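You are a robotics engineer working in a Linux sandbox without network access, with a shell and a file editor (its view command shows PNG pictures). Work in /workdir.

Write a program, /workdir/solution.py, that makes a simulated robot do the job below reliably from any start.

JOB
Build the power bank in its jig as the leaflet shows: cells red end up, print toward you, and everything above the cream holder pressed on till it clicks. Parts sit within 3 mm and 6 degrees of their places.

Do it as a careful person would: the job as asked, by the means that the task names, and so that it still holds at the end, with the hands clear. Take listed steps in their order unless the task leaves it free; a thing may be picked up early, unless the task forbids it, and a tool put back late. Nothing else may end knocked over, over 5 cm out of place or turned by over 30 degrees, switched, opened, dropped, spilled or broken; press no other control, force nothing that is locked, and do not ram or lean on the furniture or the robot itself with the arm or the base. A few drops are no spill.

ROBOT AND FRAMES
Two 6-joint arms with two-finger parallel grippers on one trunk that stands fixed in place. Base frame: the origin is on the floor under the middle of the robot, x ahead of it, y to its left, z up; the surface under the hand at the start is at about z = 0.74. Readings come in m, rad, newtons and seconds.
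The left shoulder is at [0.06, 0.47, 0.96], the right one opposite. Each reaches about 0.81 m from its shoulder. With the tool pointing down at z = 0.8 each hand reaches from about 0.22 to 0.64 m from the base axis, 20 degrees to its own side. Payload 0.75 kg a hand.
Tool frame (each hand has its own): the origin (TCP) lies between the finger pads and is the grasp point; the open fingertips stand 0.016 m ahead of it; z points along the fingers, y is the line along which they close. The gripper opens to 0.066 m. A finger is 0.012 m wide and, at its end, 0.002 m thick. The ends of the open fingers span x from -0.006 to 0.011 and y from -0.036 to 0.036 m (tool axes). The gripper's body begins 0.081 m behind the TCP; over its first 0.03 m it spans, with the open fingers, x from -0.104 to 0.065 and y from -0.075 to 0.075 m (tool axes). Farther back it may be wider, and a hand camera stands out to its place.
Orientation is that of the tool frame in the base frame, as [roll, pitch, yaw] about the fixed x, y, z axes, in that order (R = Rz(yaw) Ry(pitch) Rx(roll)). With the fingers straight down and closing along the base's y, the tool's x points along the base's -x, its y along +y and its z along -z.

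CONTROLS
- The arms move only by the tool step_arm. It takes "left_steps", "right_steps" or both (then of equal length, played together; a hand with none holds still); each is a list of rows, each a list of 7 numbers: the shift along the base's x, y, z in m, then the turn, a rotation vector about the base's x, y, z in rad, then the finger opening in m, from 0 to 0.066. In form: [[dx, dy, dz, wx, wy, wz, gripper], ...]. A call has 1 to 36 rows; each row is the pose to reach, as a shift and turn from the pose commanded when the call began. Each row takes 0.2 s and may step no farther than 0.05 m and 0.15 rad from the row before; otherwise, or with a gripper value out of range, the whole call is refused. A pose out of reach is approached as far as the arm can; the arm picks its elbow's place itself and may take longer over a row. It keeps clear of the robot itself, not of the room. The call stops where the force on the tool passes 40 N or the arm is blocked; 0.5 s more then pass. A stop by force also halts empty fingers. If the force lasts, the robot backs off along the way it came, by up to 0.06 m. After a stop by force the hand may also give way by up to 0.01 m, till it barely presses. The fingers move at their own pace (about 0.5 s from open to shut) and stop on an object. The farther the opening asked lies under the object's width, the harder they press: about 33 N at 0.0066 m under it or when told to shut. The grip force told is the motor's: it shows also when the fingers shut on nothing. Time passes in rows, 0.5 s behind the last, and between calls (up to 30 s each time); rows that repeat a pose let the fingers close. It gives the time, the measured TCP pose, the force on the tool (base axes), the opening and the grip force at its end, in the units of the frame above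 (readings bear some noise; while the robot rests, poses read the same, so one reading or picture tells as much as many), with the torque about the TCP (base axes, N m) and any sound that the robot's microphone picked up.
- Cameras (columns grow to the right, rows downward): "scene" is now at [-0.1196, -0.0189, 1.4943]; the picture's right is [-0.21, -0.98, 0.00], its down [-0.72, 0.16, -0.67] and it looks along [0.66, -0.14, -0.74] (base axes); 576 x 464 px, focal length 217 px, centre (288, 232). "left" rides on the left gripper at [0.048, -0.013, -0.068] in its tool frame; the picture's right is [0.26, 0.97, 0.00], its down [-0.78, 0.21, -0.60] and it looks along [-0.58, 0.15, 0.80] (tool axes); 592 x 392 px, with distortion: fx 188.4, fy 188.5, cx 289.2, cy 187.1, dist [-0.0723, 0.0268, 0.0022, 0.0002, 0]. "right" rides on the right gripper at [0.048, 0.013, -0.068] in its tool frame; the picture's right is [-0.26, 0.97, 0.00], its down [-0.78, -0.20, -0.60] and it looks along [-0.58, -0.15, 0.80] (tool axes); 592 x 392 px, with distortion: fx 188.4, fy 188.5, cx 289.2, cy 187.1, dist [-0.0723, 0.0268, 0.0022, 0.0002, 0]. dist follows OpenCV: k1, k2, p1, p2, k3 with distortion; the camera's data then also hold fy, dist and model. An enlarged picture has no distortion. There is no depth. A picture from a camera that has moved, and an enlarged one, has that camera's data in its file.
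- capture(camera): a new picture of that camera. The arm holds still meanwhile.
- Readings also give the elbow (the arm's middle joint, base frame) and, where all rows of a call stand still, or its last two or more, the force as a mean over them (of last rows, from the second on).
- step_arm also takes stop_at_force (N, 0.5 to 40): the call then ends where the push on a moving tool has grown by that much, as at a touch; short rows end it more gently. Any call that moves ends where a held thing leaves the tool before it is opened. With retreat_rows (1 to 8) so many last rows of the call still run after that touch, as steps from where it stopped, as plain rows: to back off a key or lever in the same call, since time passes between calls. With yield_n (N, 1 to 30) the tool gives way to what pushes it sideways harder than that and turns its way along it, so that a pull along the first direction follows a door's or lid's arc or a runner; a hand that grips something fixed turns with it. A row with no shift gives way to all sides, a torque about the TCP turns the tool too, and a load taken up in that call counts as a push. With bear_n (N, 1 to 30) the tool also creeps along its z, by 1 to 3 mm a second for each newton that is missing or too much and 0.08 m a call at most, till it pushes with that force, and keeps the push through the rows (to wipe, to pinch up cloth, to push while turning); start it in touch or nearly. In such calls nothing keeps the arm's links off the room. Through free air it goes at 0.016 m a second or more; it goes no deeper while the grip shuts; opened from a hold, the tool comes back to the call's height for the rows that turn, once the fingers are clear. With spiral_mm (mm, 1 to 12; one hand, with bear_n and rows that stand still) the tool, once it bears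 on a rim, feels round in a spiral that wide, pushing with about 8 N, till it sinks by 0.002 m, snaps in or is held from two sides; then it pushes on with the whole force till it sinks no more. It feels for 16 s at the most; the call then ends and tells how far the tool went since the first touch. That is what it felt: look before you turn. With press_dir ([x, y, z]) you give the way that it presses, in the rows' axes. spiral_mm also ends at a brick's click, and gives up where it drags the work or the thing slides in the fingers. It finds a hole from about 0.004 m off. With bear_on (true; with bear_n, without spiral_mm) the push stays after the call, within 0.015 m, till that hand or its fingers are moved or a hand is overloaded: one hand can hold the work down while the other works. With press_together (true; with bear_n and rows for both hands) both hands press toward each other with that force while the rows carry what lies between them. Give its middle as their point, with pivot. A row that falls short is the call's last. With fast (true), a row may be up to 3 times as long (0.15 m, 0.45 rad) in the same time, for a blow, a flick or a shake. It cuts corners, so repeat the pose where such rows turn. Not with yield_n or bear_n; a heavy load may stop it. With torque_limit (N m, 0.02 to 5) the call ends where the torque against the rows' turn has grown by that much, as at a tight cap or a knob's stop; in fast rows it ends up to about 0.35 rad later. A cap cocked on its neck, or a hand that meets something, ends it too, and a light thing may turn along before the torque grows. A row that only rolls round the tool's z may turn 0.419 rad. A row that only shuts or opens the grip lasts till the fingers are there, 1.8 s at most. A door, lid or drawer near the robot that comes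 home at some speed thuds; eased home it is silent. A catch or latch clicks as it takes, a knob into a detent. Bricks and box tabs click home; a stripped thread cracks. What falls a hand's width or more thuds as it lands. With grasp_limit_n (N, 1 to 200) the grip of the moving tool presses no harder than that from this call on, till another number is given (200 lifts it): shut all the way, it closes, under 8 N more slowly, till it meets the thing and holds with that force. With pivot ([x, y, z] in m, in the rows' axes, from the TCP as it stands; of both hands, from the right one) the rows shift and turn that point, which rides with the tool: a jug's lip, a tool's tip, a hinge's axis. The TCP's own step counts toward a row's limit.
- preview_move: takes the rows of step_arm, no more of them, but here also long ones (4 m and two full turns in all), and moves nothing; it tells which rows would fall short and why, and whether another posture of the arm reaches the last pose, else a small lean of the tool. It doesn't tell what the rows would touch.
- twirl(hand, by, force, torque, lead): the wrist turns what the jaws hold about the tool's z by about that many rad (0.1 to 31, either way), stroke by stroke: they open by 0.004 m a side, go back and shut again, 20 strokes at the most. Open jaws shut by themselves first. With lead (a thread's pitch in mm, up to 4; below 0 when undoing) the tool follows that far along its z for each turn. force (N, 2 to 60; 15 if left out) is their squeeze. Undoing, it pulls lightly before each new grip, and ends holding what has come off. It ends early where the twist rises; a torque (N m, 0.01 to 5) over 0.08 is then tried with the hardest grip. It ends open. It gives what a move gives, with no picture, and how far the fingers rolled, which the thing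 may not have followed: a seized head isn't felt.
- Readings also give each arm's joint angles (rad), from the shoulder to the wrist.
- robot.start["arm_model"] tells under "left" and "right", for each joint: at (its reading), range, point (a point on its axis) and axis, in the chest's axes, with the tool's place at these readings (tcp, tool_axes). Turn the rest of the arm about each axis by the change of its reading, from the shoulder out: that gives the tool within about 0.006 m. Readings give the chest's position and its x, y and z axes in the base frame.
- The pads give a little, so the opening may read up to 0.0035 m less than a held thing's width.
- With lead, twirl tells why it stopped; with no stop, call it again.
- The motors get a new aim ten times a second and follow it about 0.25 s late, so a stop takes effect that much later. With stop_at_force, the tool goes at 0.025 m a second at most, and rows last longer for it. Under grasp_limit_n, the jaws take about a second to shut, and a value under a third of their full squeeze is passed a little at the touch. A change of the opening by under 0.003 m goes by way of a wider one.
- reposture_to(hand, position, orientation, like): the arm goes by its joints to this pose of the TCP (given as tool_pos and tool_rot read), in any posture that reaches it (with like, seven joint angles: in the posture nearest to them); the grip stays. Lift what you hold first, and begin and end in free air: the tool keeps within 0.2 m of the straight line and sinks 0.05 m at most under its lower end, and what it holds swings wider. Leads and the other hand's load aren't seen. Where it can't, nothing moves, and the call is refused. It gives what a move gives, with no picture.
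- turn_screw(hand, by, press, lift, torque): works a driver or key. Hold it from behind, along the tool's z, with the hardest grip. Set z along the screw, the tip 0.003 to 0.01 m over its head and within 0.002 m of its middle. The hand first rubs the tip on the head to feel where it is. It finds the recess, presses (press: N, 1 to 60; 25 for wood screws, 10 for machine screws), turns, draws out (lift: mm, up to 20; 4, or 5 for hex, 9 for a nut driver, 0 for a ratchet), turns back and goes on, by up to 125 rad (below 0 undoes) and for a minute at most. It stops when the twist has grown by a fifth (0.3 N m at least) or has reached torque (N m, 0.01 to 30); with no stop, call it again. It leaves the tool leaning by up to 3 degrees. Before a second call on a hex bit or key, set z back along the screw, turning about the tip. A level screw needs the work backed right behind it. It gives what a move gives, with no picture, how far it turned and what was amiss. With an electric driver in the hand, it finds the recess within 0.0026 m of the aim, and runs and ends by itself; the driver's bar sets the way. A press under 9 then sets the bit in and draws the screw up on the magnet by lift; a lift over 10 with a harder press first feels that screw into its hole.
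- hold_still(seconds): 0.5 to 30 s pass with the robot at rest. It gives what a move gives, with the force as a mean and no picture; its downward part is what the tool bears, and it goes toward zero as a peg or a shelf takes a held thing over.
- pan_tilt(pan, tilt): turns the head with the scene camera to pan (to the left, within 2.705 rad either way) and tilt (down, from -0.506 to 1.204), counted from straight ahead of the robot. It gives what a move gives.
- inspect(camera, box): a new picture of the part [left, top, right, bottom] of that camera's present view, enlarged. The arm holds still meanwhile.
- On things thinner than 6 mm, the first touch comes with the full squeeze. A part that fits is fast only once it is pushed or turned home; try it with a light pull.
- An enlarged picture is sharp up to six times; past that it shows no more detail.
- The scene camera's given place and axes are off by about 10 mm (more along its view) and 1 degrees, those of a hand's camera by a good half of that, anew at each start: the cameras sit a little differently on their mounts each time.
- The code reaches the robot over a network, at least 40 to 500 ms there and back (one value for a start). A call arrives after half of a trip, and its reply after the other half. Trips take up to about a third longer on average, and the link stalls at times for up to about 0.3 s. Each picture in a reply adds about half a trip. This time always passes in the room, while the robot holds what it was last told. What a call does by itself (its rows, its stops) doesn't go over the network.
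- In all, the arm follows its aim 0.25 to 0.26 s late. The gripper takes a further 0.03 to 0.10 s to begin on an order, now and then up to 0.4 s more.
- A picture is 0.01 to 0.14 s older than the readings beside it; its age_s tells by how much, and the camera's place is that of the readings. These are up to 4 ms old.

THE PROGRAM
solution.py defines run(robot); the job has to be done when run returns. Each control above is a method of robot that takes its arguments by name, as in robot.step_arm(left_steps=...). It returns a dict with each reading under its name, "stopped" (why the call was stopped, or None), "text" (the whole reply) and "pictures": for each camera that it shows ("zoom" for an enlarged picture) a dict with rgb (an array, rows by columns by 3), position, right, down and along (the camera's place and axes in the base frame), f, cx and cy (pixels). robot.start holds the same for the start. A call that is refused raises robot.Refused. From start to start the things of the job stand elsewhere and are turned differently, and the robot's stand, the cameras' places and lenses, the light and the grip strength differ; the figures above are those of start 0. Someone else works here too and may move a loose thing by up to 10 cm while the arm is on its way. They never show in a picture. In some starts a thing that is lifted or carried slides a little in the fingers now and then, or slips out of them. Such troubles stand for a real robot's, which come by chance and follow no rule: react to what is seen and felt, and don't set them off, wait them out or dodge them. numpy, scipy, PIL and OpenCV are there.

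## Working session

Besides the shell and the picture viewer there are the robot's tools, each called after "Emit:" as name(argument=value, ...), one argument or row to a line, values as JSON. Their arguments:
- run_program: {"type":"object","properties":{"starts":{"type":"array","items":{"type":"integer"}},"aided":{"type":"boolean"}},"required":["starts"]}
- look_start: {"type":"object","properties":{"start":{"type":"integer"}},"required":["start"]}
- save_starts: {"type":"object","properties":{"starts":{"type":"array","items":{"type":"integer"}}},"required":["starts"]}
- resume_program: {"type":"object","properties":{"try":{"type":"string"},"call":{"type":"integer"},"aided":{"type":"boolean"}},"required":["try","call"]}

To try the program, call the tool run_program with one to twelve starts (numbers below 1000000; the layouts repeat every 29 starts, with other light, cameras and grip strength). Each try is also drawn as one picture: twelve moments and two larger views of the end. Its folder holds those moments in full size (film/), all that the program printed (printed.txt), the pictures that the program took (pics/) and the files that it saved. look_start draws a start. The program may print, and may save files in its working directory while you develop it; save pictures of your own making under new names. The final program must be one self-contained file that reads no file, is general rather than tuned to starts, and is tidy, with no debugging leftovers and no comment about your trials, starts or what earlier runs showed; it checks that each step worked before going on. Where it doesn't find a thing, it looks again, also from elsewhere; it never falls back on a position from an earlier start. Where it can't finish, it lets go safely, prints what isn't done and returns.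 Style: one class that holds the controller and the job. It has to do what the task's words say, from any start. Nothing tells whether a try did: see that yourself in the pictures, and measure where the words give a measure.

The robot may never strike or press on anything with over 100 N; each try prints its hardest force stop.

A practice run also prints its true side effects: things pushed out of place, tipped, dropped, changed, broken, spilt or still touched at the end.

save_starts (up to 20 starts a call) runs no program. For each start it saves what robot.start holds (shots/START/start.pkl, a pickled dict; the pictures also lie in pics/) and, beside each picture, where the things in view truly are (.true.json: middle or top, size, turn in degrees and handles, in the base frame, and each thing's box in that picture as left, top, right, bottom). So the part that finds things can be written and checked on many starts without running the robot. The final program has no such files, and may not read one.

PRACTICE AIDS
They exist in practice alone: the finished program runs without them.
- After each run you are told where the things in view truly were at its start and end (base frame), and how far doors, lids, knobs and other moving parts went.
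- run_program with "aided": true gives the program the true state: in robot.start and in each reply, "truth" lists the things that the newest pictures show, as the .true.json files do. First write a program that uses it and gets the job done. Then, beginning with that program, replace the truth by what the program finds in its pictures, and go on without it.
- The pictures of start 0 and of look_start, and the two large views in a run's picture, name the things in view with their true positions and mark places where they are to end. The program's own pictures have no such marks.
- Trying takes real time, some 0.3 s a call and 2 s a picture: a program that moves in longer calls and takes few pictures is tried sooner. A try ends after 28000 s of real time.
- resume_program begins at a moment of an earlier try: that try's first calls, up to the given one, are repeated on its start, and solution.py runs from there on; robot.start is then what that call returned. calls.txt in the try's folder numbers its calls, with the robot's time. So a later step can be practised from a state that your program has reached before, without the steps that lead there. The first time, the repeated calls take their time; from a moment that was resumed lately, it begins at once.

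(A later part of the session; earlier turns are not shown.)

```bash
cd /workdir/src; cat a_pose.py b_shapes.py c_vision.py
```

```text
"""Builds the power bank in its jig."""
from types import SimpleNamespace as Record

import cv2
import numpy as np
from scipy.optimize import least_squares
from scipy.spatial import ConvexHull
from scipy.spatial.transform import Rotation

MM = 1e-3
DEG = np.pi / 180
EYE = np.eye(4)
X, Y, Z = np.eye(3)


# ---------------------------------------------------------------- poses
# Poses are 4 x 4 matrices; most helpers also take stacks of them.

def unit(v):
    v = np.asarray(v, float)
    return v / np.maximum(np.linalg.norm(v, axis=-1, keepdims=True), 1e-12)


def turn(rotvec):
    rotvec = np.asarray(rotvec, float)
    return Rotation.from_rotvec(rotvec.reshape(-1, 3)).as_matrix().reshape(rotvec.shape + (3,))


def pose(rot=np.eye(3), at=(0, 0, 0)):
    rot, at = np.asarray(rot), np.asarray(at, float)
    m = np.zeros(np.broadcast_shapes(rot.shape[:-2], at.shape[:-1]) + (4, 4))
    m[..., :3, :3], m[..., :3, 3], m[..., 3, 3] = rot, at, 1
    return m


def inverse(m):
    back = np.swapaxes(m[..., :3, :3], -1, -2)
    return pose(back, -(back @ m[..., :3, 3:])[..., 0])


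def carry(m, points):
    """Points given in the frame of pose m, in the frame that m is given in."""
    at = m[..., None, :3, 3] if np.ndim(points) > 1 else m[..., :3, 3]
    return np.asarray(points) @ np.swapaxes(m[..., :3, :3], -1, -2) + at


def shifted(m, by):
    return pose(m[..., :3, :3], m[..., :3, 3] + by)


def nudged(m, step):
    """Pose m after a shift step[:3] and a turn step[3:] about its own origin."""
    return pose(turn(step[..., 3:]) @ m[..., :3, :3], m[..., :3, 3] + step[..., :3])


def offset(a, b):
    """The step with which nudged() takes pose a to pose b."""
    rot = b[..., :3, :3] @ np.swapaxes(a[..., :3, :3], -1, -2)
    rotvec = Rotation.from_matrix(rot.reshape(-1, 3, 3)).as_rotvec().reshape(rot.shape[:-1])
    return np.concatenate([b[..., :3, 3] - a[..., :3, 3], rotvec], axis=-1)


def spread(shift, angle):
    """The covariance of a pose from the standard deviations of its place and its turn."""
    return np.diag(np.square(np.r_[np.broadcast_to(shift, 3), np.broadcast_to(angle, 3)]))


def about(cover, m, centre):
    """A covariance of shifts and turns about a centre, as one about the origin of pose m."""
    lever = np.eye(6)
    lever[:3, 3:] = np.cross(np.eye(3), m[:3, 3] - centre).T
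    return lever @ cover @ lever.T


def turned(cover, rot):
    """A covariance given in the axes rot, in the axes that rot is given in."""
    both = np.kron(np.eye(2), rot)
    return both @ cover @ both.T
# ---------------------------------------------------------------- shapes
# A shape is put together from pieces, given in millimetres. Its edge samples hold a point, a
# tangent, the normals of the two faces that meet there and the radius by which the edge is rounded.
# Its solids are convex hulls.

FACES = 12


def count(length, step):
    return max(2, int(round(length / step)))


def samples(points, tangent, n1, n2, radius=0.0, side=0.0):
    rows = np.zeros((len(points), 14))
    rows[:, 0:3], rows[:, 3:6], rows[:, 6:9], rows[:, 9:12] = np.asarray(points) * MM, tangent, n1, n2
    rows[:, 12], rows[:, 13] = radius * MM, side
    return rows


def line(a, b, n1, n2, radius=0.0, side=0.0):
    a, b = np.array(a, float), np.array(b, float)
    length = np.linalg.norm(b - a)
    n = count(length, max(1.5, 0.35 * length ** 0.6))
    along = (np.arange(n)[:, None] + 0.5) / n
    return samples(a + along * (b - a), unit(b - a), n1, n2, radius, side)


def ring(x, y, z, radius, axial, radial, rounding=0.0):
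    n = count(2 * np.pi * radius, 1.2 + 0.15 * radius)
    angle = 2 * np.pi * (np.arange(n) + 0.5) / n
    out = np.c_[np.cos(angle), np.sin(angle), np.zeros(n)]
    return samples([x, y, z] + radius * out, np.cross(Z, out), axial * Z, radial * out if radial else axial * Z, rounding)


def solid(corners, colour, rounding=0.0):
    corners = np.array(corners, float) * MM
    planes = np.unique(ConvexHull(corners).equations.round(7), axis=0)
    planes = np.vstack([planes] + [planes[:1]] * (FACES - len(planes)))
    return Record(corners=corners, planes=planes, colour=colour, inset=(0.1 + 0.35 * rounding) * MM)


def box(x, y, z, colour, rounding=0.0):
    """A box from its spans along x, y and z; a single number is a width about 0."""
    spans = np.array([(-s / 2, s / 2) if np.isscalar(s) else s for s in (x, y, z)], float)
    edges = []
    for axis in range(3):
        i, j = (axis + 1) % 3, (axis + 2) % 3
        for si in (-1, 1):
            for sj in (-1, 1):
                ends = np.zeros((2, 3))
                ends[:, axis] = spans[axis] + [rounding, -rounding]
                ends[:, i] = spans[i, max(si, 0)] - si * rounding
                ends[:, j] = spans[j, max(sj, 0)] - sj * rounding
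                edges.append(line(*ends, si * np.eye(3)[i], sj * np.eye(3)[j], rounding))
    corners = [(a, b, c) for a in spans[0] for b in spans[1] for c in spans[2]]
    return edges + [solid(corners, colour, rounding)]


def rod(x, y, z, diameter, colour, rounding=0.0, ends=(-1, 1)):
    """An upright cylinder; ends tells which of its rims make an edge."""
    r = diameter / 2
    low, high = z[0] + rounding, z[1] - rounding
    parts = [line((x, y, low), (x, y, high), 0, 0, r, side) for side in (-1, 1)]
    parts += [ring(x, y, high if end > 0 else low, r - rounding, end, 1, rounding) for end in ends]
    angle = np.arange(10) * np.pi / 5
    return parts + [solid([(x + r * np.cos(a), y + r * np.sin(a), h) for a in angle for h in z], colour, rounding)]


def bore(x, y, z, diameter, facing=1):
    return [ring(x, y, z, diameter / 2, facing, -1)]


def disc(z, diameter):
    """The rim of a round patch of colour on a top face."""
    return [ring(0, 0, z, diameter / 2, 1, 0)]


def window(x, y, z, width, depth, facing=1):
    """The rim of a square opening or patch in a level face."""
    w, d = width / 2, depth / 2
    return ([line((x - w, y + s * d, z), (x + w, y + s * d, z), facing * Z, -s * Y) for s in (-1, 1)]
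            + [line((x + s * w, y - d, z), (x + s * w, y + d, z), facing * Z, -s * X) for s in (-1, 1)])


def shape(*pieces):
    items = [item for piece in pieces for item in piece]
    solids = [item for item in items if isinstance(item, Record)]
    edges = [item for item in items if not isinstance(item, Record)]
    planes = np.array([s.planes for s in solids])
    inner = planes.copy()
    inner[..., 3] += np.array([[s.inset] for s in solids])
    corners = np.array([np.resize(s.corners, (2 * FACES, 3)) for s in solids])
    low, high = corners.min((0, 1)), corners.max((0, 1))
    return Record(edges=np.vstack([np.zeros((0, 14))] + edges), solids=solids, planes=planes, inner=inner,
                  corners=corners, middle=(low + high) / 2, size=high - low)


def joined(*bodies):
    """One shape out of some (shape, pose) pairs."""
    edges, solids = [], []
    for body, m in bodies:
        rows = body.edges.copy()
        rows[:, :12] = (rows[:, :12].reshape(-1, 3) @ m[:3, :3].T).reshape(-1, 12)
        rows[:, :3] += m[:3, 3]
        edges.append(rows)
        solids += [Record(corners=carry(m, s.corners), planes=planes, colour=s.colour, inset=s.inset)
                   for s, planes in zip(body.solids, placed((body, m)).planes)]
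    return shape(edges, solids)


def placed(*bodies):
    """The solids of some (shape, pose) pairs, with the boxes that bound them."""
    planes, corners = [np.zeros((0, FACES, 4))], [np.zeros((0, 2 * FACES, 3))]
    for body, m in bodies:
        normals = body.planes[..., :3] @ m[:3, :3].T
        planes.append(np.dstack([normals, body.planes[..., 3] - normals @ m[:3, 3]]))
        corners.append(carry(m, body.corners))
    corners = np.vstack(corners)
    return Record(planes=np.vstack(planes), low=corners.min(1), high=corners.max(1))


def distances(points, solids, cap=25 * MM):
    """How far each point is at least from the solids (negative inside), up to cap."""
    flat = points.reshape(-1, 3).astype(np.float32)
    out = np.full(len(flat), cap, np.float32)
    order = np.flatnonzero(flat[:, 2] < solids.high[:, 2].max(initial=-1) + cap)
    order = order[np.argsort(flat[order, 0])]
    x, y, z = columns = np.ascontiguousarray(flat[order].T)
    for planes, low, high in zip(solids.planes.astype(np.float32), solids.low - cap, solids.high + cap):
        span = slice(*np.searchsorted(x, np.float32([low[0], high[0]])))
        near = span.start + np.flatnonzero((y[span] > low[1]) & (y[span] < high[1]) & (z[span] > low[2]) & (z[span] < high[2]))
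        if len(near):
            depth = (planes[:, :3] @ columns[:, near] + planes[:, 3:]).max(0)
            out[order[near]] = np.minimum(out[order[near]], depth)
    return out.reshape(points.shape[:-1])


def hidden(points, eye, planes):
    """Which points have one of these convex solids between them and the eye."""
    if not len(planes) or not len(points):
        return np.zeros(len(points), bool)
    flat = planes.reshape(-1, 4).astype(np.float32)
    near = (flat[:, :3] @ points.T.astype(np.float32) + flat[:, 3:]).reshape(len(planes), FACES, -1)
    far = (flat[:, :3] @ eye.astype(np.float32) + flat[:, 3]).reshape(len(planes), FACES, 1)
    with np.errstate(divide="ignore", invalid="ignore"):
        cut = near / (near - far)
    enter = np.where(near > 0, np.where(far > 0, 2, cut), 0).max(1)
    leave = np.where((near <= 0) & (far > 0), cut, 1).min(1)
    return (enter < leave).any(0)
# ---------------------------------------------------------------- pictures

def picture(data):
    """A reply's picture without distortion, with its camera's pose as told and its edge strengths."""
    rgb = np.ascontiguousarray(data["rgb"], np.uint8)
    f, cx, cy = data["f"], data["cx"], data["cy"]
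    if "dist" in data:
        lens = np.array([[f, 0, cx], [0, data.get("fy", f), cy], [0, 0, 1]])
        rgb = cv2.undistort(rgb, lens, np.array(data["dist"]), None, np.array([[f, 0, cx], [0, f, cy], [0, 0, 1]]))
    axes = Rotation.from_matrix(np.column_stack([data["right"], data["down"], data["along"]])).as_matrix()
    smooth = cv2.GaussianBlur(rgb.astype(np.float32), (0, 0), 0.8)
    gx, gy = cv2.Scharr(smooth, -1, 1, 0) / 32, cv2.Scharr(smooth, -1, 0, 1) / 32
    level = cv2.GaussianBlur(smooth.mean(2), (0, 0), 5)
    tensor = np.dstack([(gx * gx).mean(2), (gx * gy).mean(2), (gy * gy).mean(2), level])
    grain = float(np.sqrt(np.median(tensor[::3, ::3, 0] + tensor[::3, ::3, 2])))
    return Record(rgb=rgb, smooth=smooth, tensor=tensor, grain=grain, f=f, centre=np.array([cx, cy]),
                  size=np.array(rgb.shape[1::-1]), pose=pose(axes, data["position"]), cover=np.zeros((6, 6)),
                  blockers=np.zeros((0, FACES, 4)), maps={})


def project(pic, points):
    local = (np.asarray(points) - pic.pose[:3, 3]) @ pic.pose[:3, :3]
    depth = np.maximum(local[..., 2], 1e-3)
    return pic.centre + pic.f * local[..., :2] / depth[..., None], depth


def in_view(pic, pixels, border=2):
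    return ((pixels > border) & (pixels < pic.size - 1 - border)).all(-1)


def ray_to_level(pic, pixel, z):
    way = pic.pose[:3, :3] @ np.r_[(np.asarray(pixel) - pic.centre) / pic.f, 1]
    return pic.pose[:3, 3] + way * (z - pic.pose[2, 3]) / min(way[2], -1e-3)


def lookup(image, pixels):
    pixels = pixels.astype(np.float32)
    grid = pixels.reshape(len(pixels), -1, 2)
    values = cv2.remap(image, grid[..., 0], grid[..., 1], cv2.INTER_LINEAR, borderMode=cv2.BORDER_REPLICATE)
    return values.reshape(pixels.shape[:-1] + image.shape[2:])


def edge_points(body, eye):
    """Where a shape's edge samples appear from an eye in its own frame, and which of them face it."""
    e = body.edges
    core, tangent, n1, n2, radius, side = e[:, :3], e[:, 3:6], e[:, 6:9], e[:, 9:12], e[:, 12:13], e[:, 13]
    sight = unit(eye - core)
    a, b = (n1 * sight).sum(1), (n2 * sight).sum(1)
    across = np.cross(tangent, sight)
    sine = np.linalg.norm(across, axis=1)
    across = unit(across)
    across *= np.where(side != 0, side, np.sign((across * (n1 + n2)).sum(1)))[:, None]
    rim = (side != 0) | (a * b < 0)
    out = np.where(rim[:, None], across, unit(n1 + n2))
    shown = ((side != 0) | (np.maximum(a, b) > 0.08)) & (sine > 0.2)
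    return core + radius * out, out, shown, rim


def outline(body, m, pic):
    """The edge samples of a shape at pose m that the picture shows."""
    eye = carry(inverse(m), pic.pose[:3, 3])
    local, out, shown, rim = edge_points(body, eye)
    points = carry(m, local)
    pixels, depth = project(pic, points)
    index = np.flatnonzero(shown & in_view(pic, pixels) & (depth > 0.015))
    index = index[~hidden(local[index] + 0.1 * MM * out[index], eye, body.inner)]
    index = index[~hidden(points[index], pic.pose[:3, 3], pic.blockers)]
    along = unit(project(pic, carry(m, local[index] + MM * body.edges[index, 3:6]))[0] - pixels[index])
    return Record(index=index, local=local[index], points=points[index], pixels=pixels[index], depth=depth[index],
                  normals=np.c_[-along[:, 1], along[:, 0]], rim=rim[index])


def edge_strength(pic, tensor, nx, ny):
    """The gradient along a direction, and how surely (0 to 1) that is an edge."""
    xx, xy, yy, level = np.moveaxis(tensor, -1, 0)
    along = np.maximum(nx * nx * xx + 2 * nx * ny * xy + ny * ny * yy, 0)
    clean = np.sqrt(np.maximum(along - 2.5 * np.maximum(xx + yy - along, 0), 0))
    excess = np.maximum(clean - 1.2 * pic.grain, 0)
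    return np.sqrt(along), excess / (excess + 0.8 + 0.02 * level)


def edge_candidates(pic, seen, reach):
    """For each sample, the offsets along its normal at which the picture has an edge, and their weights."""
    steps = np.arange(-reach - 1, reach + 2)
    normal = seen.normals[:, None]
    spots = seen.pixels[:, None] + steps[:, None] * normal
    aside = 1.3 * normal[..., ::-1] * [1, -1]
    tensor = sum(lookup(pic.tensor, spots + s * aside) for s in (-1, 0, 1)) / 3
    slope, sure = edge_strength(pic, tensor, normal[..., 0], normal[..., 1])
    before, middle, after = slope[:, :-2], slope[:, 1:-1], slope[:, 2:]
    peak = (middle >= before) & (middle > after) & in_view(pic, spots[:, 1:-1])
    fine = np.clip(0.5 * (after - before) / np.maximum(2 * middle - before - after, 1e-6), -0.5, 0.5)
    return steps[1:-1] + fine, np.where(peak, sure[:, 1:-1], 0)


def nearest_edges(offsets, weights, expected, width):
    score = weights ** 2 / (1 + ((offsets - expected[:, None]) / width) ** 2)
    rows, best = np.arange(len(score)), score.argmax(1)
    return offsets[rows, best], weights[rows, best]


def illusion(body, m, pic):
    """The covariance by which a shape may seem to be off: the camera's pose and the shape's size are not exact."""
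    sight = np.r_[(carry(m, body.middle) - pic.pose[:3, 3]) * 0.12 * MM / np.median(body.size), 0, 0, 0]
    return about(pic.cover, m, np.zeros(3)) + np.outer(sight, sight)


def fit(body, start, pic, cover, slack=3 * MM, anchor=None):
    """Refines a shape's pose until its edges lie on those of the picture.

    cover is the covariance of the anchor pose (the start, if none is given); slack is how far off
    the start may be. The result holds the pose as it seems, and what follows for the true pose."""
    anchor = start if anchor is None else anchor
    m, prior = start, np.linalg.inv(cover + illusion(body, anchor, pic))
    for reach in (slack, slack / 2, min(slack / 4, 0.6 * MM)):
        seen = outline(body, m, pic)
        if len(seen.index) < 6:
            return Record(pose=anchor, seems=anchor, match=0.0, cover=cover, seen=0)
        pixels = max(reach * pic.f / np.median(seen.depth), 1.6)
        candidates = edge_candidates(pic, seen, int(min(1.5 * pixels + 2, 45)))
        for narrow in (1.0, 0.7, 0.5, 0.4):
            points = carry(m, seen.local)
            now, depth = project(pic, points)
            moved = ((now - seen.pixels) * seen.normals).sum(1)
            width = max(narrow * pixels, 0.8)
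            found, sure = nearest_edges(*candidates, moved, width)
            miss = found - moved
            slant = ((now - pic.centre) / pic.f * seen.normals).sum(1)
            pull = np.c_[seen.normals, -slant] @ pic.pose[:3, :3].T * (pic.f / depth)[:, None]
            rows = np.c_[pull, np.cross(points - m[:3, 3], pull)]
            noise = 0.5 ** 2 + (0.12 * MM * pic.f / depth) ** 2
            weight = sure * np.where(seen.rim, 1, 0.5) / (1 + (miss / width) ** 2) ** 2 / noise / max(1, len(miss) / 60)
            information = prior + rows.T @ (rows * weight[:, None])
            m = nudged(m, np.linalg.solve(information, prior @ offset(m, anchor) + rows.T @ (weight * miss)))
    share = cover @ prior
    return Record(pose=nudged(anchor, share @ offset(anchor, m)), seems=m, seen=len(miss),
                  match=float(np.mean(np.minimum(2 * sure, 1) * np.exp(-0.125 * miss ** 2 / noise))),
                  cover=cover - share @ cover + share @ np.linalg.inv(information) @ share.T)


def edge_maps(pic, shrink):
    """Edge sureness in eight directions, at 1 / shrink of the picture's size."""
    if not pic.maps:
        angles = np.arange(8, dtype=np.float32) * np.float32(np.pi / 8)
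        pic.maps[1] = [edge_strength(pic, pic.tensor, np.cos(a), np.sin(a))[1] for a in angles]
    if shrink not in pic.maps:
        kernel = np.ones((shrink | 1, shrink | 1), np.uint8)
        maps = np.array([cv2.blur(cv2.dilate(m, kernel), kernel.shape)[::shrink, ::shrink] for m in pic.maps[1]])
        pic.maps[shrink] = np.pad(maps, ((0, 0), (1, 1), (1, 1)), constant_values=0.2)
    return pic.maps[shrink]


def search(body, start, pic, cover, tries=1500):
    """Poses, best first, whose edges match the picture; cover is the covariance of the start's error."""
    seen = outline(body, start, pic)
    if len(seen.index) < 6:
        return [start]
    every = slice(None, None, max(1, len(seen.index) // 110))
    points, normals = seen.points[every], seen.normals[every]
    way = np.round(np.arctan2(normals[:, 1], normals[:, 0]) * 8 / np.pi).astype(int) % 8
    values, vectors = np.linalg.eigh(cover)
    root = vectors * np.sqrt(np.maximum(values, 0))
    random = np.random.default_rng(0)
    arms = ((points - start[:3, 3]) @ pic.pose[:3, :3]).astype(np.float32)
    origin = (start[:3, 3] - pic.pose[:3, 3]) @ pic.pose[:3, :3]

    def pixels_after(draws):
        steps = (draws @ root.T).reshape(-1, 2, 3) @ pic.pose[:3, :3]
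        local = turn(steps[:, 1]).astype(np.float32) @ arms.T + (origin + steps[:, 0]).astype(np.float32)[..., None]
        return local[:, :2] / np.maximum(local[:, 2:], 1e-3) * np.float32(pic.f) + pic.centre.astype(np.float32)[:, None]

    blur = np.sqrt(np.median(np.square(pixels_after(np.eye(6)) - seen.pixels[every].T).sum((0, 1))))
    best, scale = np.zeros((1, 6)), 1.2
    for _ in range(4):
        shrink = int(min((2, 3, 5, 8), key=lambda s: abs(s - blur * scale / 4)))
        draws = np.vstack([best, best[random.integers(len(best), size=tries)] + scale * random.normal(size=(tries, 6))])
        maps = edge_maps(pic, shrink)
        col, row = np.moveaxis((pixels_after(draws) / shrink + 1.5).astype(np.int32), 1, 0)
        score = maps[way, np.clip(row, 0, maps.shape[1] - 1), np.clip(col, 0, maps.shape[2] - 1)].mean(1)
        best = draws[np.argsort(0.003 * np.square(draws).sum(1) - score)[:25]]
        if blur * scale < 4:
            break
        scale, tries = 0.4 * scale, max(tries // 2, 400)
    spots, kept = pixels_after(best), []
    for i in range(len(best)):
        if all(np.abs(spots[i] - spots[k]).mean() > 2.5 for k in kept):
            kept.append(i)
    return [nudged(start, root @ best[i]) for i in kept[:3]]


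def locate(body, start, pic, cover, tries=1500):
    """Searches about the start for the shape in the picture and fits it there."""
    slack = 5 * min(np.linalg.norm(carry(start, body.middle) - pic.pose[:3, 3]), 0.3) / pic.f
    guesses = search(body, start, pic, cover + illusion(body, start, pic), tries)
    return max((fit(body, m, pic, cover, slack, start) for m in guesses), key=lambda found: found.match)
```

```bash
cd /workdir/src; cat d_arm.py e_parts.py
```

```text
# ---------------------------------------------------------------- arms and hands
# Joint angles are kept as the right arm counts them; the left arm's readings are mirrored.

AXES = (Z, Y, Y, Z, Y, Z)
LINKS = np.array([(0, 0, 0), (0.05955, 0, 0.3), (0, 0, 0.3), (0, 0, 0), (0, 0, 0), (0, 0, 0.1997)])
LOWEST = np.array([-3.054, -1.815, 0.197, -3.054, -1.833, -3.054])
HIGHEST = np.array([3.054, 1.222, 3.107, 3.054, 2.199, 3.054])
READ = [0, 1, 3, 4, 5, 6]
STIFFNESS = np.array([43, 265, 227, 10, 37, 10.4])
# How far a joint's aim must lead it, in rad: for the weight that it bears (per N m), and for friction.
SAG = np.array([0, 3.15, 2.3, 17, 12, 30]) * 1e-3
DRAG = np.array([3.5, 4, 8, 3.5, 2, 4]) * 1e-3
LOADED_DRAG = np.array([0, 1.1, 0, 0, 0, 0]) * 1e-3
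WIDEST = 0.066
PAD = np.array([2.2, 0, 16]) * MM
TIP_EDGES = np.array([(-2.8, 0, 16), (7.1, 0, 16), (2.2, -2, 16), (2.2, 2, 16)]) * MM
# Sections of a finger (y counts outward from the gap) and of the hand behind it: z, x and y spans.
FINGER = (((16, (-2.8, 7.1), (0, 2)), (-40, (-22.6, 17.8), (5.7, 26.6))),
          ((-40, (-24, 24), (5.7, 29)), (-81, (-32, 33), (5.7, 40))))
PALM = (((-81, (-22, 33), (-75, 75)), (-110, (-22, 33), (-75, 75))),
        ((-85, (-104, -22), (-25, 25)), (-135, (-104, -22), (-25, 25))),
        ((-62, (40, 65), (-26, 26)), (-90, (33, 65), (-26, 26))),
        ((-110, (-38, 38), (-40, 40)), (-230, (-35, 35), (-35, 35))))


def chain(joints):
    """The tool's pose, and each joint's axis and a point on it, in the shoulder's frame."""
    rot, at = np.broadcast_to(np.eye(3), joints.shape[:-1] + (3, 3)), np.zeros(joints.shape[:-1] + (3,))
    axes, points = [], []
    for angle, axis, link in zip(np.moveaxis(joints, -1, 0), AXES, LINKS):
        axes.append(rot @ axis)
        points.append(at)
        rot = rot @ turn(np.multiply.outer(angle, axis))
        at = at + rot @ link
    return pose(rot, at), np.stack(axes, -2), np.stack(points, -2)


def jacobian(joints, point=(0, 0, 0)):
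    """How a point of the tool shifts and turns with each joint."""
    tool, axes, points = chain(joints)
    return np.vstack([np.cross(axes, carry(tool, point) - points).T, axes.T])


def weight_torques(joints):
    tool, axes, points = chain(joints)
    loads = ((2, 0.8, 0.7 * points[2]), (3, 0.75, 0.45 * points[2] + 0.55 * points[3]), (6, 0.7, carry(tool, [-0.012, 0, -0.11])))
    return sum(9.81 * mass * (np.cross(centre - points, -Z) * axes).sum(1) * (np.arange(6) < bearers) for bearers, mass, centre in loads)


def joint_solutions(tool):
    """Both wrist postures that give a tool pose in the shoulder's frame; NaN where it is too far."""
    wrist = tool[..., :3, 3] - LINKS[5, 2] * tool[..., :3, 2]
    upper, fore, kink = np.linalg.norm(LINKS[1]), LINKS[2, 2], np.arctan2(LINKS[1, 0], LINKS[1, 2])
    cosine = (np.square(wrist).sum(-1) - upper ** 2 - fore ** 2) / (2 * upper * fore)
    bend = np.arccos(np.clip(cosine, -1, 1))
    swing = np.arctan2(wrist[..., 1], wrist[..., 0])
    lean = np.arctan2(np.hypot(wrist[..., 0], wrist[..., 1]), wrist[..., 2]) - np.arctan2(fore * np.sin(bend), upper + fore * np.cos(bend))
    rest = turn(np.multiply.outer(-lean - bend, Y)) @ turn(np.multiply.outer(-swing, Z)) @ tool[..., :3, :3]
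    both = [np.stack([swing, lean - kink, bend + kink, np.arctan2(s * rest[..., 1, 2], s * rest[..., 0, 2]),
                      s * np.arccos(np.clip(rest[..., 2, 2], -1, 1)), np.arctan2(s * rest[..., 2, 1], -s * rest[..., 2, 0])], -1) for s in (1, -1)]
    return np.where((cosine < 1)[..., None, None], np.stack(both, -2), np.nan)


def leeway(joints):
    """How far a posture is from the joints' limits and from a straight elbow or wrist; 0.3 is well enough."""
    limits = np.minimum(joints - LOWEST, HIGHEST - joints).min(-1)
    return np.nan_to_num(np.minimum(np.minimum(4 * limits, joints[..., 2] - LOWEST[2]), 2 * np.abs(joints[..., 4]) - 0.1), nan=-1)


def joints_for(tool, counted, shift, angle):
    """The joint angles that agree best with a read tool pose and with the coarser joint readings."""
    weight = np.linalg.inv(spread(shift, angle))
    rows = jacobian(counted)
    return counted + np.linalg.solve(rows.T @ weight @ rows + np.eye(6) / 0.0007 ** 2, rows.T @ weight @ offset(chain(counted)[0], tool))


def section_solid(sections, side=1, gap=0.0):
    return solid([(x, side * (y + gap), z) for z, xs, ys in sections for x in xs for y in ys], None, 0.5)


def fingers_shape(width):
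    """The fingers at an opening, with the edges that the hand's own camera sees."""
    gap, pieces = width / MM / 2, []
    for side in (-1, 1):
        pieces += [section_solid(sections, side, gap) for sections in FINGER]
        back, front, outer = (np.array(ends) * [1, side, 1] + side * gap * Y for ends in (
            [(-2.8, -0.1, 16), (-19.1, 4.45, -30)], [(7.15, 0, 16), (15.75, 4.95, -30)], [(7, 1.95, 16), (16.15, 22.2, -30)]))
        inside, top = unit([0, -side, -0.1]), unit([1, 0, 0.3])
        pieces += [line(*back, inside, unit([-1, 0, 0.25])), line(*front, inside, top),
                   line(*outer, top, unit([0, side, 0.35])), line(back[0], front[0], inside, Z)]
    return shape(pieces)


def skin(sections, first, last):
    """Points on a solid's front and sides, from first to last mm apart, each with the margin it needs."""
    near, far = (np.array([z, *xs, *ys], float) for z, xs, ys in sections)
    rows, along = [], 0.0
    while along < 1.001:
        z, x0, x1, y0, y1 = near + along * (far - near)
        step = first + along * (last - first)
        xs, ys = np.linspace(x0, x1, count(x1 - x0 + step, step)), np.linspace(y0, y1, count(y1 - y0 + step, step))
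        rows += [(x, y, z, 0.3 * (step - 2.5)) for x in xs for y in ys if along == 0 or x in (x0, x1) or y in (y0, y1)]
        along += step / (near[0] - far[0])
    return np.array(rows) * MM


PALM_SHAPE = shape([section_solid(sections) for sections in PALM])
WRIST_SHAPE = shape(box(130, 130, (-280, -140), None)[-1:])
FOREARM_SHAPE = shape(box(80, 80, (-40, 330), None)[-1:])
FINGER_SKIN = np.vstack([skin(FINGER[0], 2.5, 10), skin(FINGER[1], 16, 20)])
PALM_SKIN = np.vstack([skin(sections, step, step) for sections, step in zip(PALM, (20, 20, 14, 30))])
SKIN = np.vstack([FINGER_SKIN, FINGER_SKIN * [1, -1, 1, 1], PALM_SKIN])
SWAY = np.repeat([0.5, -0.5, 0], [len(FINGER_SKIN), len(FINGER_SKIN), len(PALM_SKIN)])


def hand_gaps(tools, widths, solids):
    """How far hands at these poses and openings stay from the solids."""
    local = SKIN[:, :3] + np.multiply.outer(np.multiply.outer(widths, SWAY), Y)
    return (distances(carry(tools, local), solids) - SKIN[:, 3]).min(-1)
# ---------------------------------------------------------------- the station and the parts
# The station's frame has its origin on the mat under the middle of the jig, x to the robot's right,
# y away from it and z up. A part's frame lies the same way when it is seated, with z = 0 at its foot.

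def around(middle, width):
    return middle - width / 2, middle + width / 2


def both_sides(near, far):
    return (near, far), (-far, -near)


TABLE = -8 * MM
CELL_SPOTS = [(x, y) for y in (22, -22) for x in (-39, -13, 13, 39)]
PORTS = (-37, -17, 3)

BASE = shape(
    box(116, 68, (3.6, 22), "black", 0.1), *[bore(x, y, 22, 19.05) for x, y in CELL_SPOTS],
    *[rod(x, 0, (22, 56), 7.6, "black", 0, (1,)) + rod(x, 0, (56, 68), 4.5, "black", 0, ()) for x in (-52.5, 52.5)])
STATION = shape(
    box(800, (-215, 105), (-8, -0.1), "blue", 1),
    *[box(x, 84, (0, 3.3), "silver", 0.1) for x in both_sides(63.6, 72)],
    *[box(x, y, (0, 3.3), "silver", 0.1) for x in both_sides(30, 63.6) for y in both_sides(38.9, 46)],
    *[box(around(-282, 196), around(y, 32), (0, 16), "grey", 0.3) for y in (-110, -175)],
    *[box(around(-190, 84), around(y, 20), (0, 14), "grey", 0.3) + bore(-216, y, 14, 5.7) + bore(-164, y, 14, 5.7) for y in (20, -40)],
    box(around(-70, 80), around(-160, 26), (0, 10), "grey", 0.3), window(-70, -160, 10, 25.2, 5.7),
    box(around(45, 32), around(-160, 26), (0, 10), "grey", 0.3), window(45, -160, 10, 14, 5.2),
    *[box(around(x, 26), around(-170, 20), (0, 12), "grey", 0.3) + window(x, -170, 12, 13.3, 5.6) for x in (115, 160, 205)],
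    *[box(around(x, 7), around(-15, 70), (0, 7), "black", 0.3) for x in (-361, -309)],
    box(116, 68, (3.6, 22), "black", 0.1), *[bore(x, y, 22, 19.05) for x, y in CELL_SPOTS])
# The table, the leaflet and the walls; the platform that bears the arms is given in the robot's frame.
ROOM = shape(*[box(*spans, None)[-1:] for spans in ((1800, (-700, 400), (-200, -8)), (440, (120, 220), (-8, 330)),
                                                    ((-900, -700), (-700, 400), (-8, 900)), (1800, (290, 400), (-8, 900)))])
PLATFORM = shape(box((-300, 185), 1300, (700, 840), None)[-1:])

SHAPES = dict(
    cell=shape(rod(0, 0, (0, 65), 18, "teal", 1.8), disc(65, 13.8), disc(65, 6.3)),
    holder=shape(box(114, 66, (0, 7), "cream"), box(39.8, 13.9, (7, 16.8), "cream"), window(0, 0, 16.8, 25, 5.2),
                 *[bore(x, y, 7, 19.9) for x, y in CELL_SPOTS], *[bore(x, 0, 7, 5.7) for x in (-52.5, 52.5)],
                 *[bore(x, y, 7, 4.5) for x in (-26, 26) for y in (-22, 22)]),
    rail=shape(box(100, 12, (12.5, 21), "red", 0.8), *[rod(x, 0, (0.4, 12.5), 3.8, "silver", 1, (-1,)) for x in (-26, 26)],
               *[window(x, 0, 12.2, 9, 9, -1) + bore(x, 0, 21, 4) for x in (-39, -13, 13, 39)]),
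    board=shape(box(96, 27, (7.1, 8.6), "green"), box(24, 4.5, (0, 7.1), "black"),
                *[box(around(x, 14.4), 7, (8.6, 23), "silver") + window(x, 0, 23, 12.7, 4.9) for x in PORTS],
                box(around(24, 18), 7.7, (8.6, 15.7), "black"), box(around(41.8, 6.5), 6.5, (8.6, 13.1), "silver"),
                rod(41.8, 0, (13.1, 24.7), 3.2, "black", 1, (1,))),
    display=shape(box(20, 18, (6, 15.5), "white", 0.6), box(13, 4, (0, 6), "green"), window(0, 0, 15.5, 17, 15)),
    shell=shape(*[box(124, y, (0, 88), "slate") for y in both_sides(35.4, 38)], *[box(x, 76, (0, 88), "slate") for x in both_sides(59.4, 62)]),
    lid=shape(box(124, 76, (5, 8), "black", 0.2), box(118.5, 70, (0, 5), "black"), box(55, around(19.2, 11), (5, 21.5), "black", 3),
              *[window(x, 0, 8, 15.7, 8.5) for x in PORTS], window(23.9, 0, 8, 18.8, 16.5), bore(41.6, 0, 8, 11.8)),
    button=shape(rod(0, 0, (0, 14), 10, "orange", 0.9)),
    plug=shape(box(16, 9, (11, 20), "white", 0.6), box(12.4, 4.7, (0.3, 11), "white", 0.2)))


ROUND = pose(turn(np.outer(np.arange(0, 360, 15) * DEG, Z)))
UPRIGHT, ON_FRONT, ON_BACK, ON_TOP = pose(turn(np.outer(np.array([0, 90, -90, 180]) * DEG, X)))
ON_LEFT, ON_RIGHT = pose(turn(np.outer(np.array([-90, 90]) * DEG, Y)))
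SPARES = np.array([2.2, 4, 7]) * MM
LEANS = pose(turn(np.outer(np.array([0, 4, 8, 12]) * DEG, X)))
RUN_IN, LIFT, HOVER = 40 * MM, 40 * MM, 12 * MM


def gap_cost(gaps):
    return np.where(gaps > -1.2 * MM, 10 * np.exp(-np.maximum(gaps / (1.2 * MM), -1)), np.inf)


def pinch(at, axis, width, bite=2, cost=0.0, skews=(0,), angles=range(0, 360, 15)):
    """Grasps, from all sides, that close along an axis on a point; the tips pass it by bite."""
    rows = []
    for angle in angles:
        z = turn(axis * angle * DEG) @ (X if axis is Z else -Z)
        for y in (axis, -axis):
            for skew in skews:
                rot = np.column_stack([np.cross(y, z), y, z]) @ turn(X * skew * DEG)
                rows.append((pose(rot, np.array(at) * MM + rot @ (bite * MM * Z - PAD)), width * MM, cost + 0.1 * abs(skew)))
    return rows


def part(name, seats, entry, release, turns, rests, *pinches):
    """What there is to know of a kind of part; its mating begins entry mm over the seat, and from release mm it may be let go."""
    body = SHAPES[name]
    grasps, widths, costs = map(np.array, zip(*[row for rows in pinches for row in rows]))
    own = placed((body, EYE))
    free = hand_gaps(grasps, widths, own) > -1.2 * MM
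    grasps, widths, costs = grasps[free], widths[free], costs[free]
    room = [np.min([hand_gaps(grasps @ pose(at=-back * Z), np.minimum(widths + 2 * spare, WIDEST), own) for back in (0, 0.008, 0.02)], 0) for spare in SPARES]
    return Record(name=name, shape=body, seats=pose(at=np.array(seats) * MM), entry=entry * MM, release=release * MM, turns=turns, rests=rests,
                  grasps=grasps, widths=widths, costs=costs, passes={}, room=np.array(room), points=np.vstack([s.corners for s in body.solids] + [body.edges[::4, :3]]),
                  middle=body.middle, size=body.size)


HALF = range(0, 181, 15)
CELL = part("cell", [(x, y, 4) for x, y in CELL_SPOTS], 18, 8, ROUND, [UPRIGHT],
            pinch((0, 0, 57), X, 18, 3, angles=HALF), pinch((0, 0, 36), X, 18, 4, angles=HALF), pinch((0, 0, 14), X, 18, 4, angles=HALF))
HOLDER = part("holder", [(0, 0, 56)], 13, 5, ROUND[::12], [UPRIGHT],
              pinch((0, 0, 13.5), X, 39.8, 1), *[pinch((x, 0, 13.5), Y, 13.9, 1, cost=0.02 * x) for x in (0, 13)])
RAIL = part("rail", [(0, y, 56.8) for y in (22, -22)], 5.8, 3, ROUND[::12], [ON_FRONT, ON_TOP],
            pinch((44, 0, 18), Y, 12, cost=1, skews=(0, -5, 5)), *[pinch((x, 0, 17.5), Y, 12, cost=0.015 * x) for x in (0, 26)],
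            *[pinch((x, 0, 16.7), Z, 8.8, cost=0.015 * x) for x in (0, 13, 41)])
BOARD = part("board", [(0, 0, 65.7)], 7, 3, ROUND[:1], [],
             pinch((-17, 0, 19), X, 54.4, 1), *[pinch((x, 0, 17.5), Y, 7, cost=0.015 * abs(x)) for x in PORTS],
             *[pinch((x, 0, 7.85), Y, 27, 4, cost=1) for x in (-30, 30)], *[pinch((x, y, 7.85), Z, 1.5, 1, cost=1.5) for x in (-30, 30) for y in (-9, 9)])
DISPLAY = part("display", [(24, 0, 75.4)], 6, 3, ROUND[:1], [ON_FRONT, ON_BACK, ON_TOP, ON_LEFT, ON_RIGHT],
               pinch((0, 0, 12), X, 20, 0), pinch((0, 0, 12), Y, 18, 0), pinch((0, 0, 2.5), Y, 4, cost=1), *[pinch((0, y, 10.7), Z, 9.5, 0, cost=1) for y in (-6, 6)])
SHELL = part("shell", [(0, 0, 3.6)], 60, 8, ROUND[:1], [UPRIGHT],
             *[pinch((x, y, 79), X, 2.6, cost=0.03 * abs(y)) for x in (-60.7, 60.7) for y in (-18, 0, 18)],
             *[pinch((x, y, 79), Y, 2.6, cost=0.03 * abs(x)) for x in (-30, 0, 30) for y in (-36.7, 36.7)])
LID = part("lid", [(0, 0, 86.6)], 5, 3, ROUND[:1], [UPRIGHT],
           pinch((0, 19.2, 16), X, 55, 1), *[pinch((x, 19.2, 16), Y, 11, cost=0.02 * abs(x)) for x in (-18, 0, 18)])
BUTTON = part("button", [(41.8, 0, 82.4)], 12, 8, ROUND, [UPRIGHT, ON_TOP],
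              pinch((0, 0, 10), X, 10, angles=HALF), pinch((0, 0, 5), X, 10, angles=HALF), pinch((0, 0, 7), Z, 14, 1, cost=1, angles=(0,)))
PLUG = part("plug", [(x, 0, 83.6) for x in PORTS], 5, 3, ROUND[::12], [ON_FRONT, ON_TOP],
            pinch((0, 0, 16.5), X, 16, 1), pinch((0, 0, 16), Y, 9, 1), pinch((0, 0, 4), Y, 4.7, 1, cost=1), pinch((0, 0, 10), Z, 19.7, 1, cost=1))
PARTS = (CELL, HOLDER, RAIL, BOARD, DISPLAY, SHELL, LID, BUTTON, PLUG)
```

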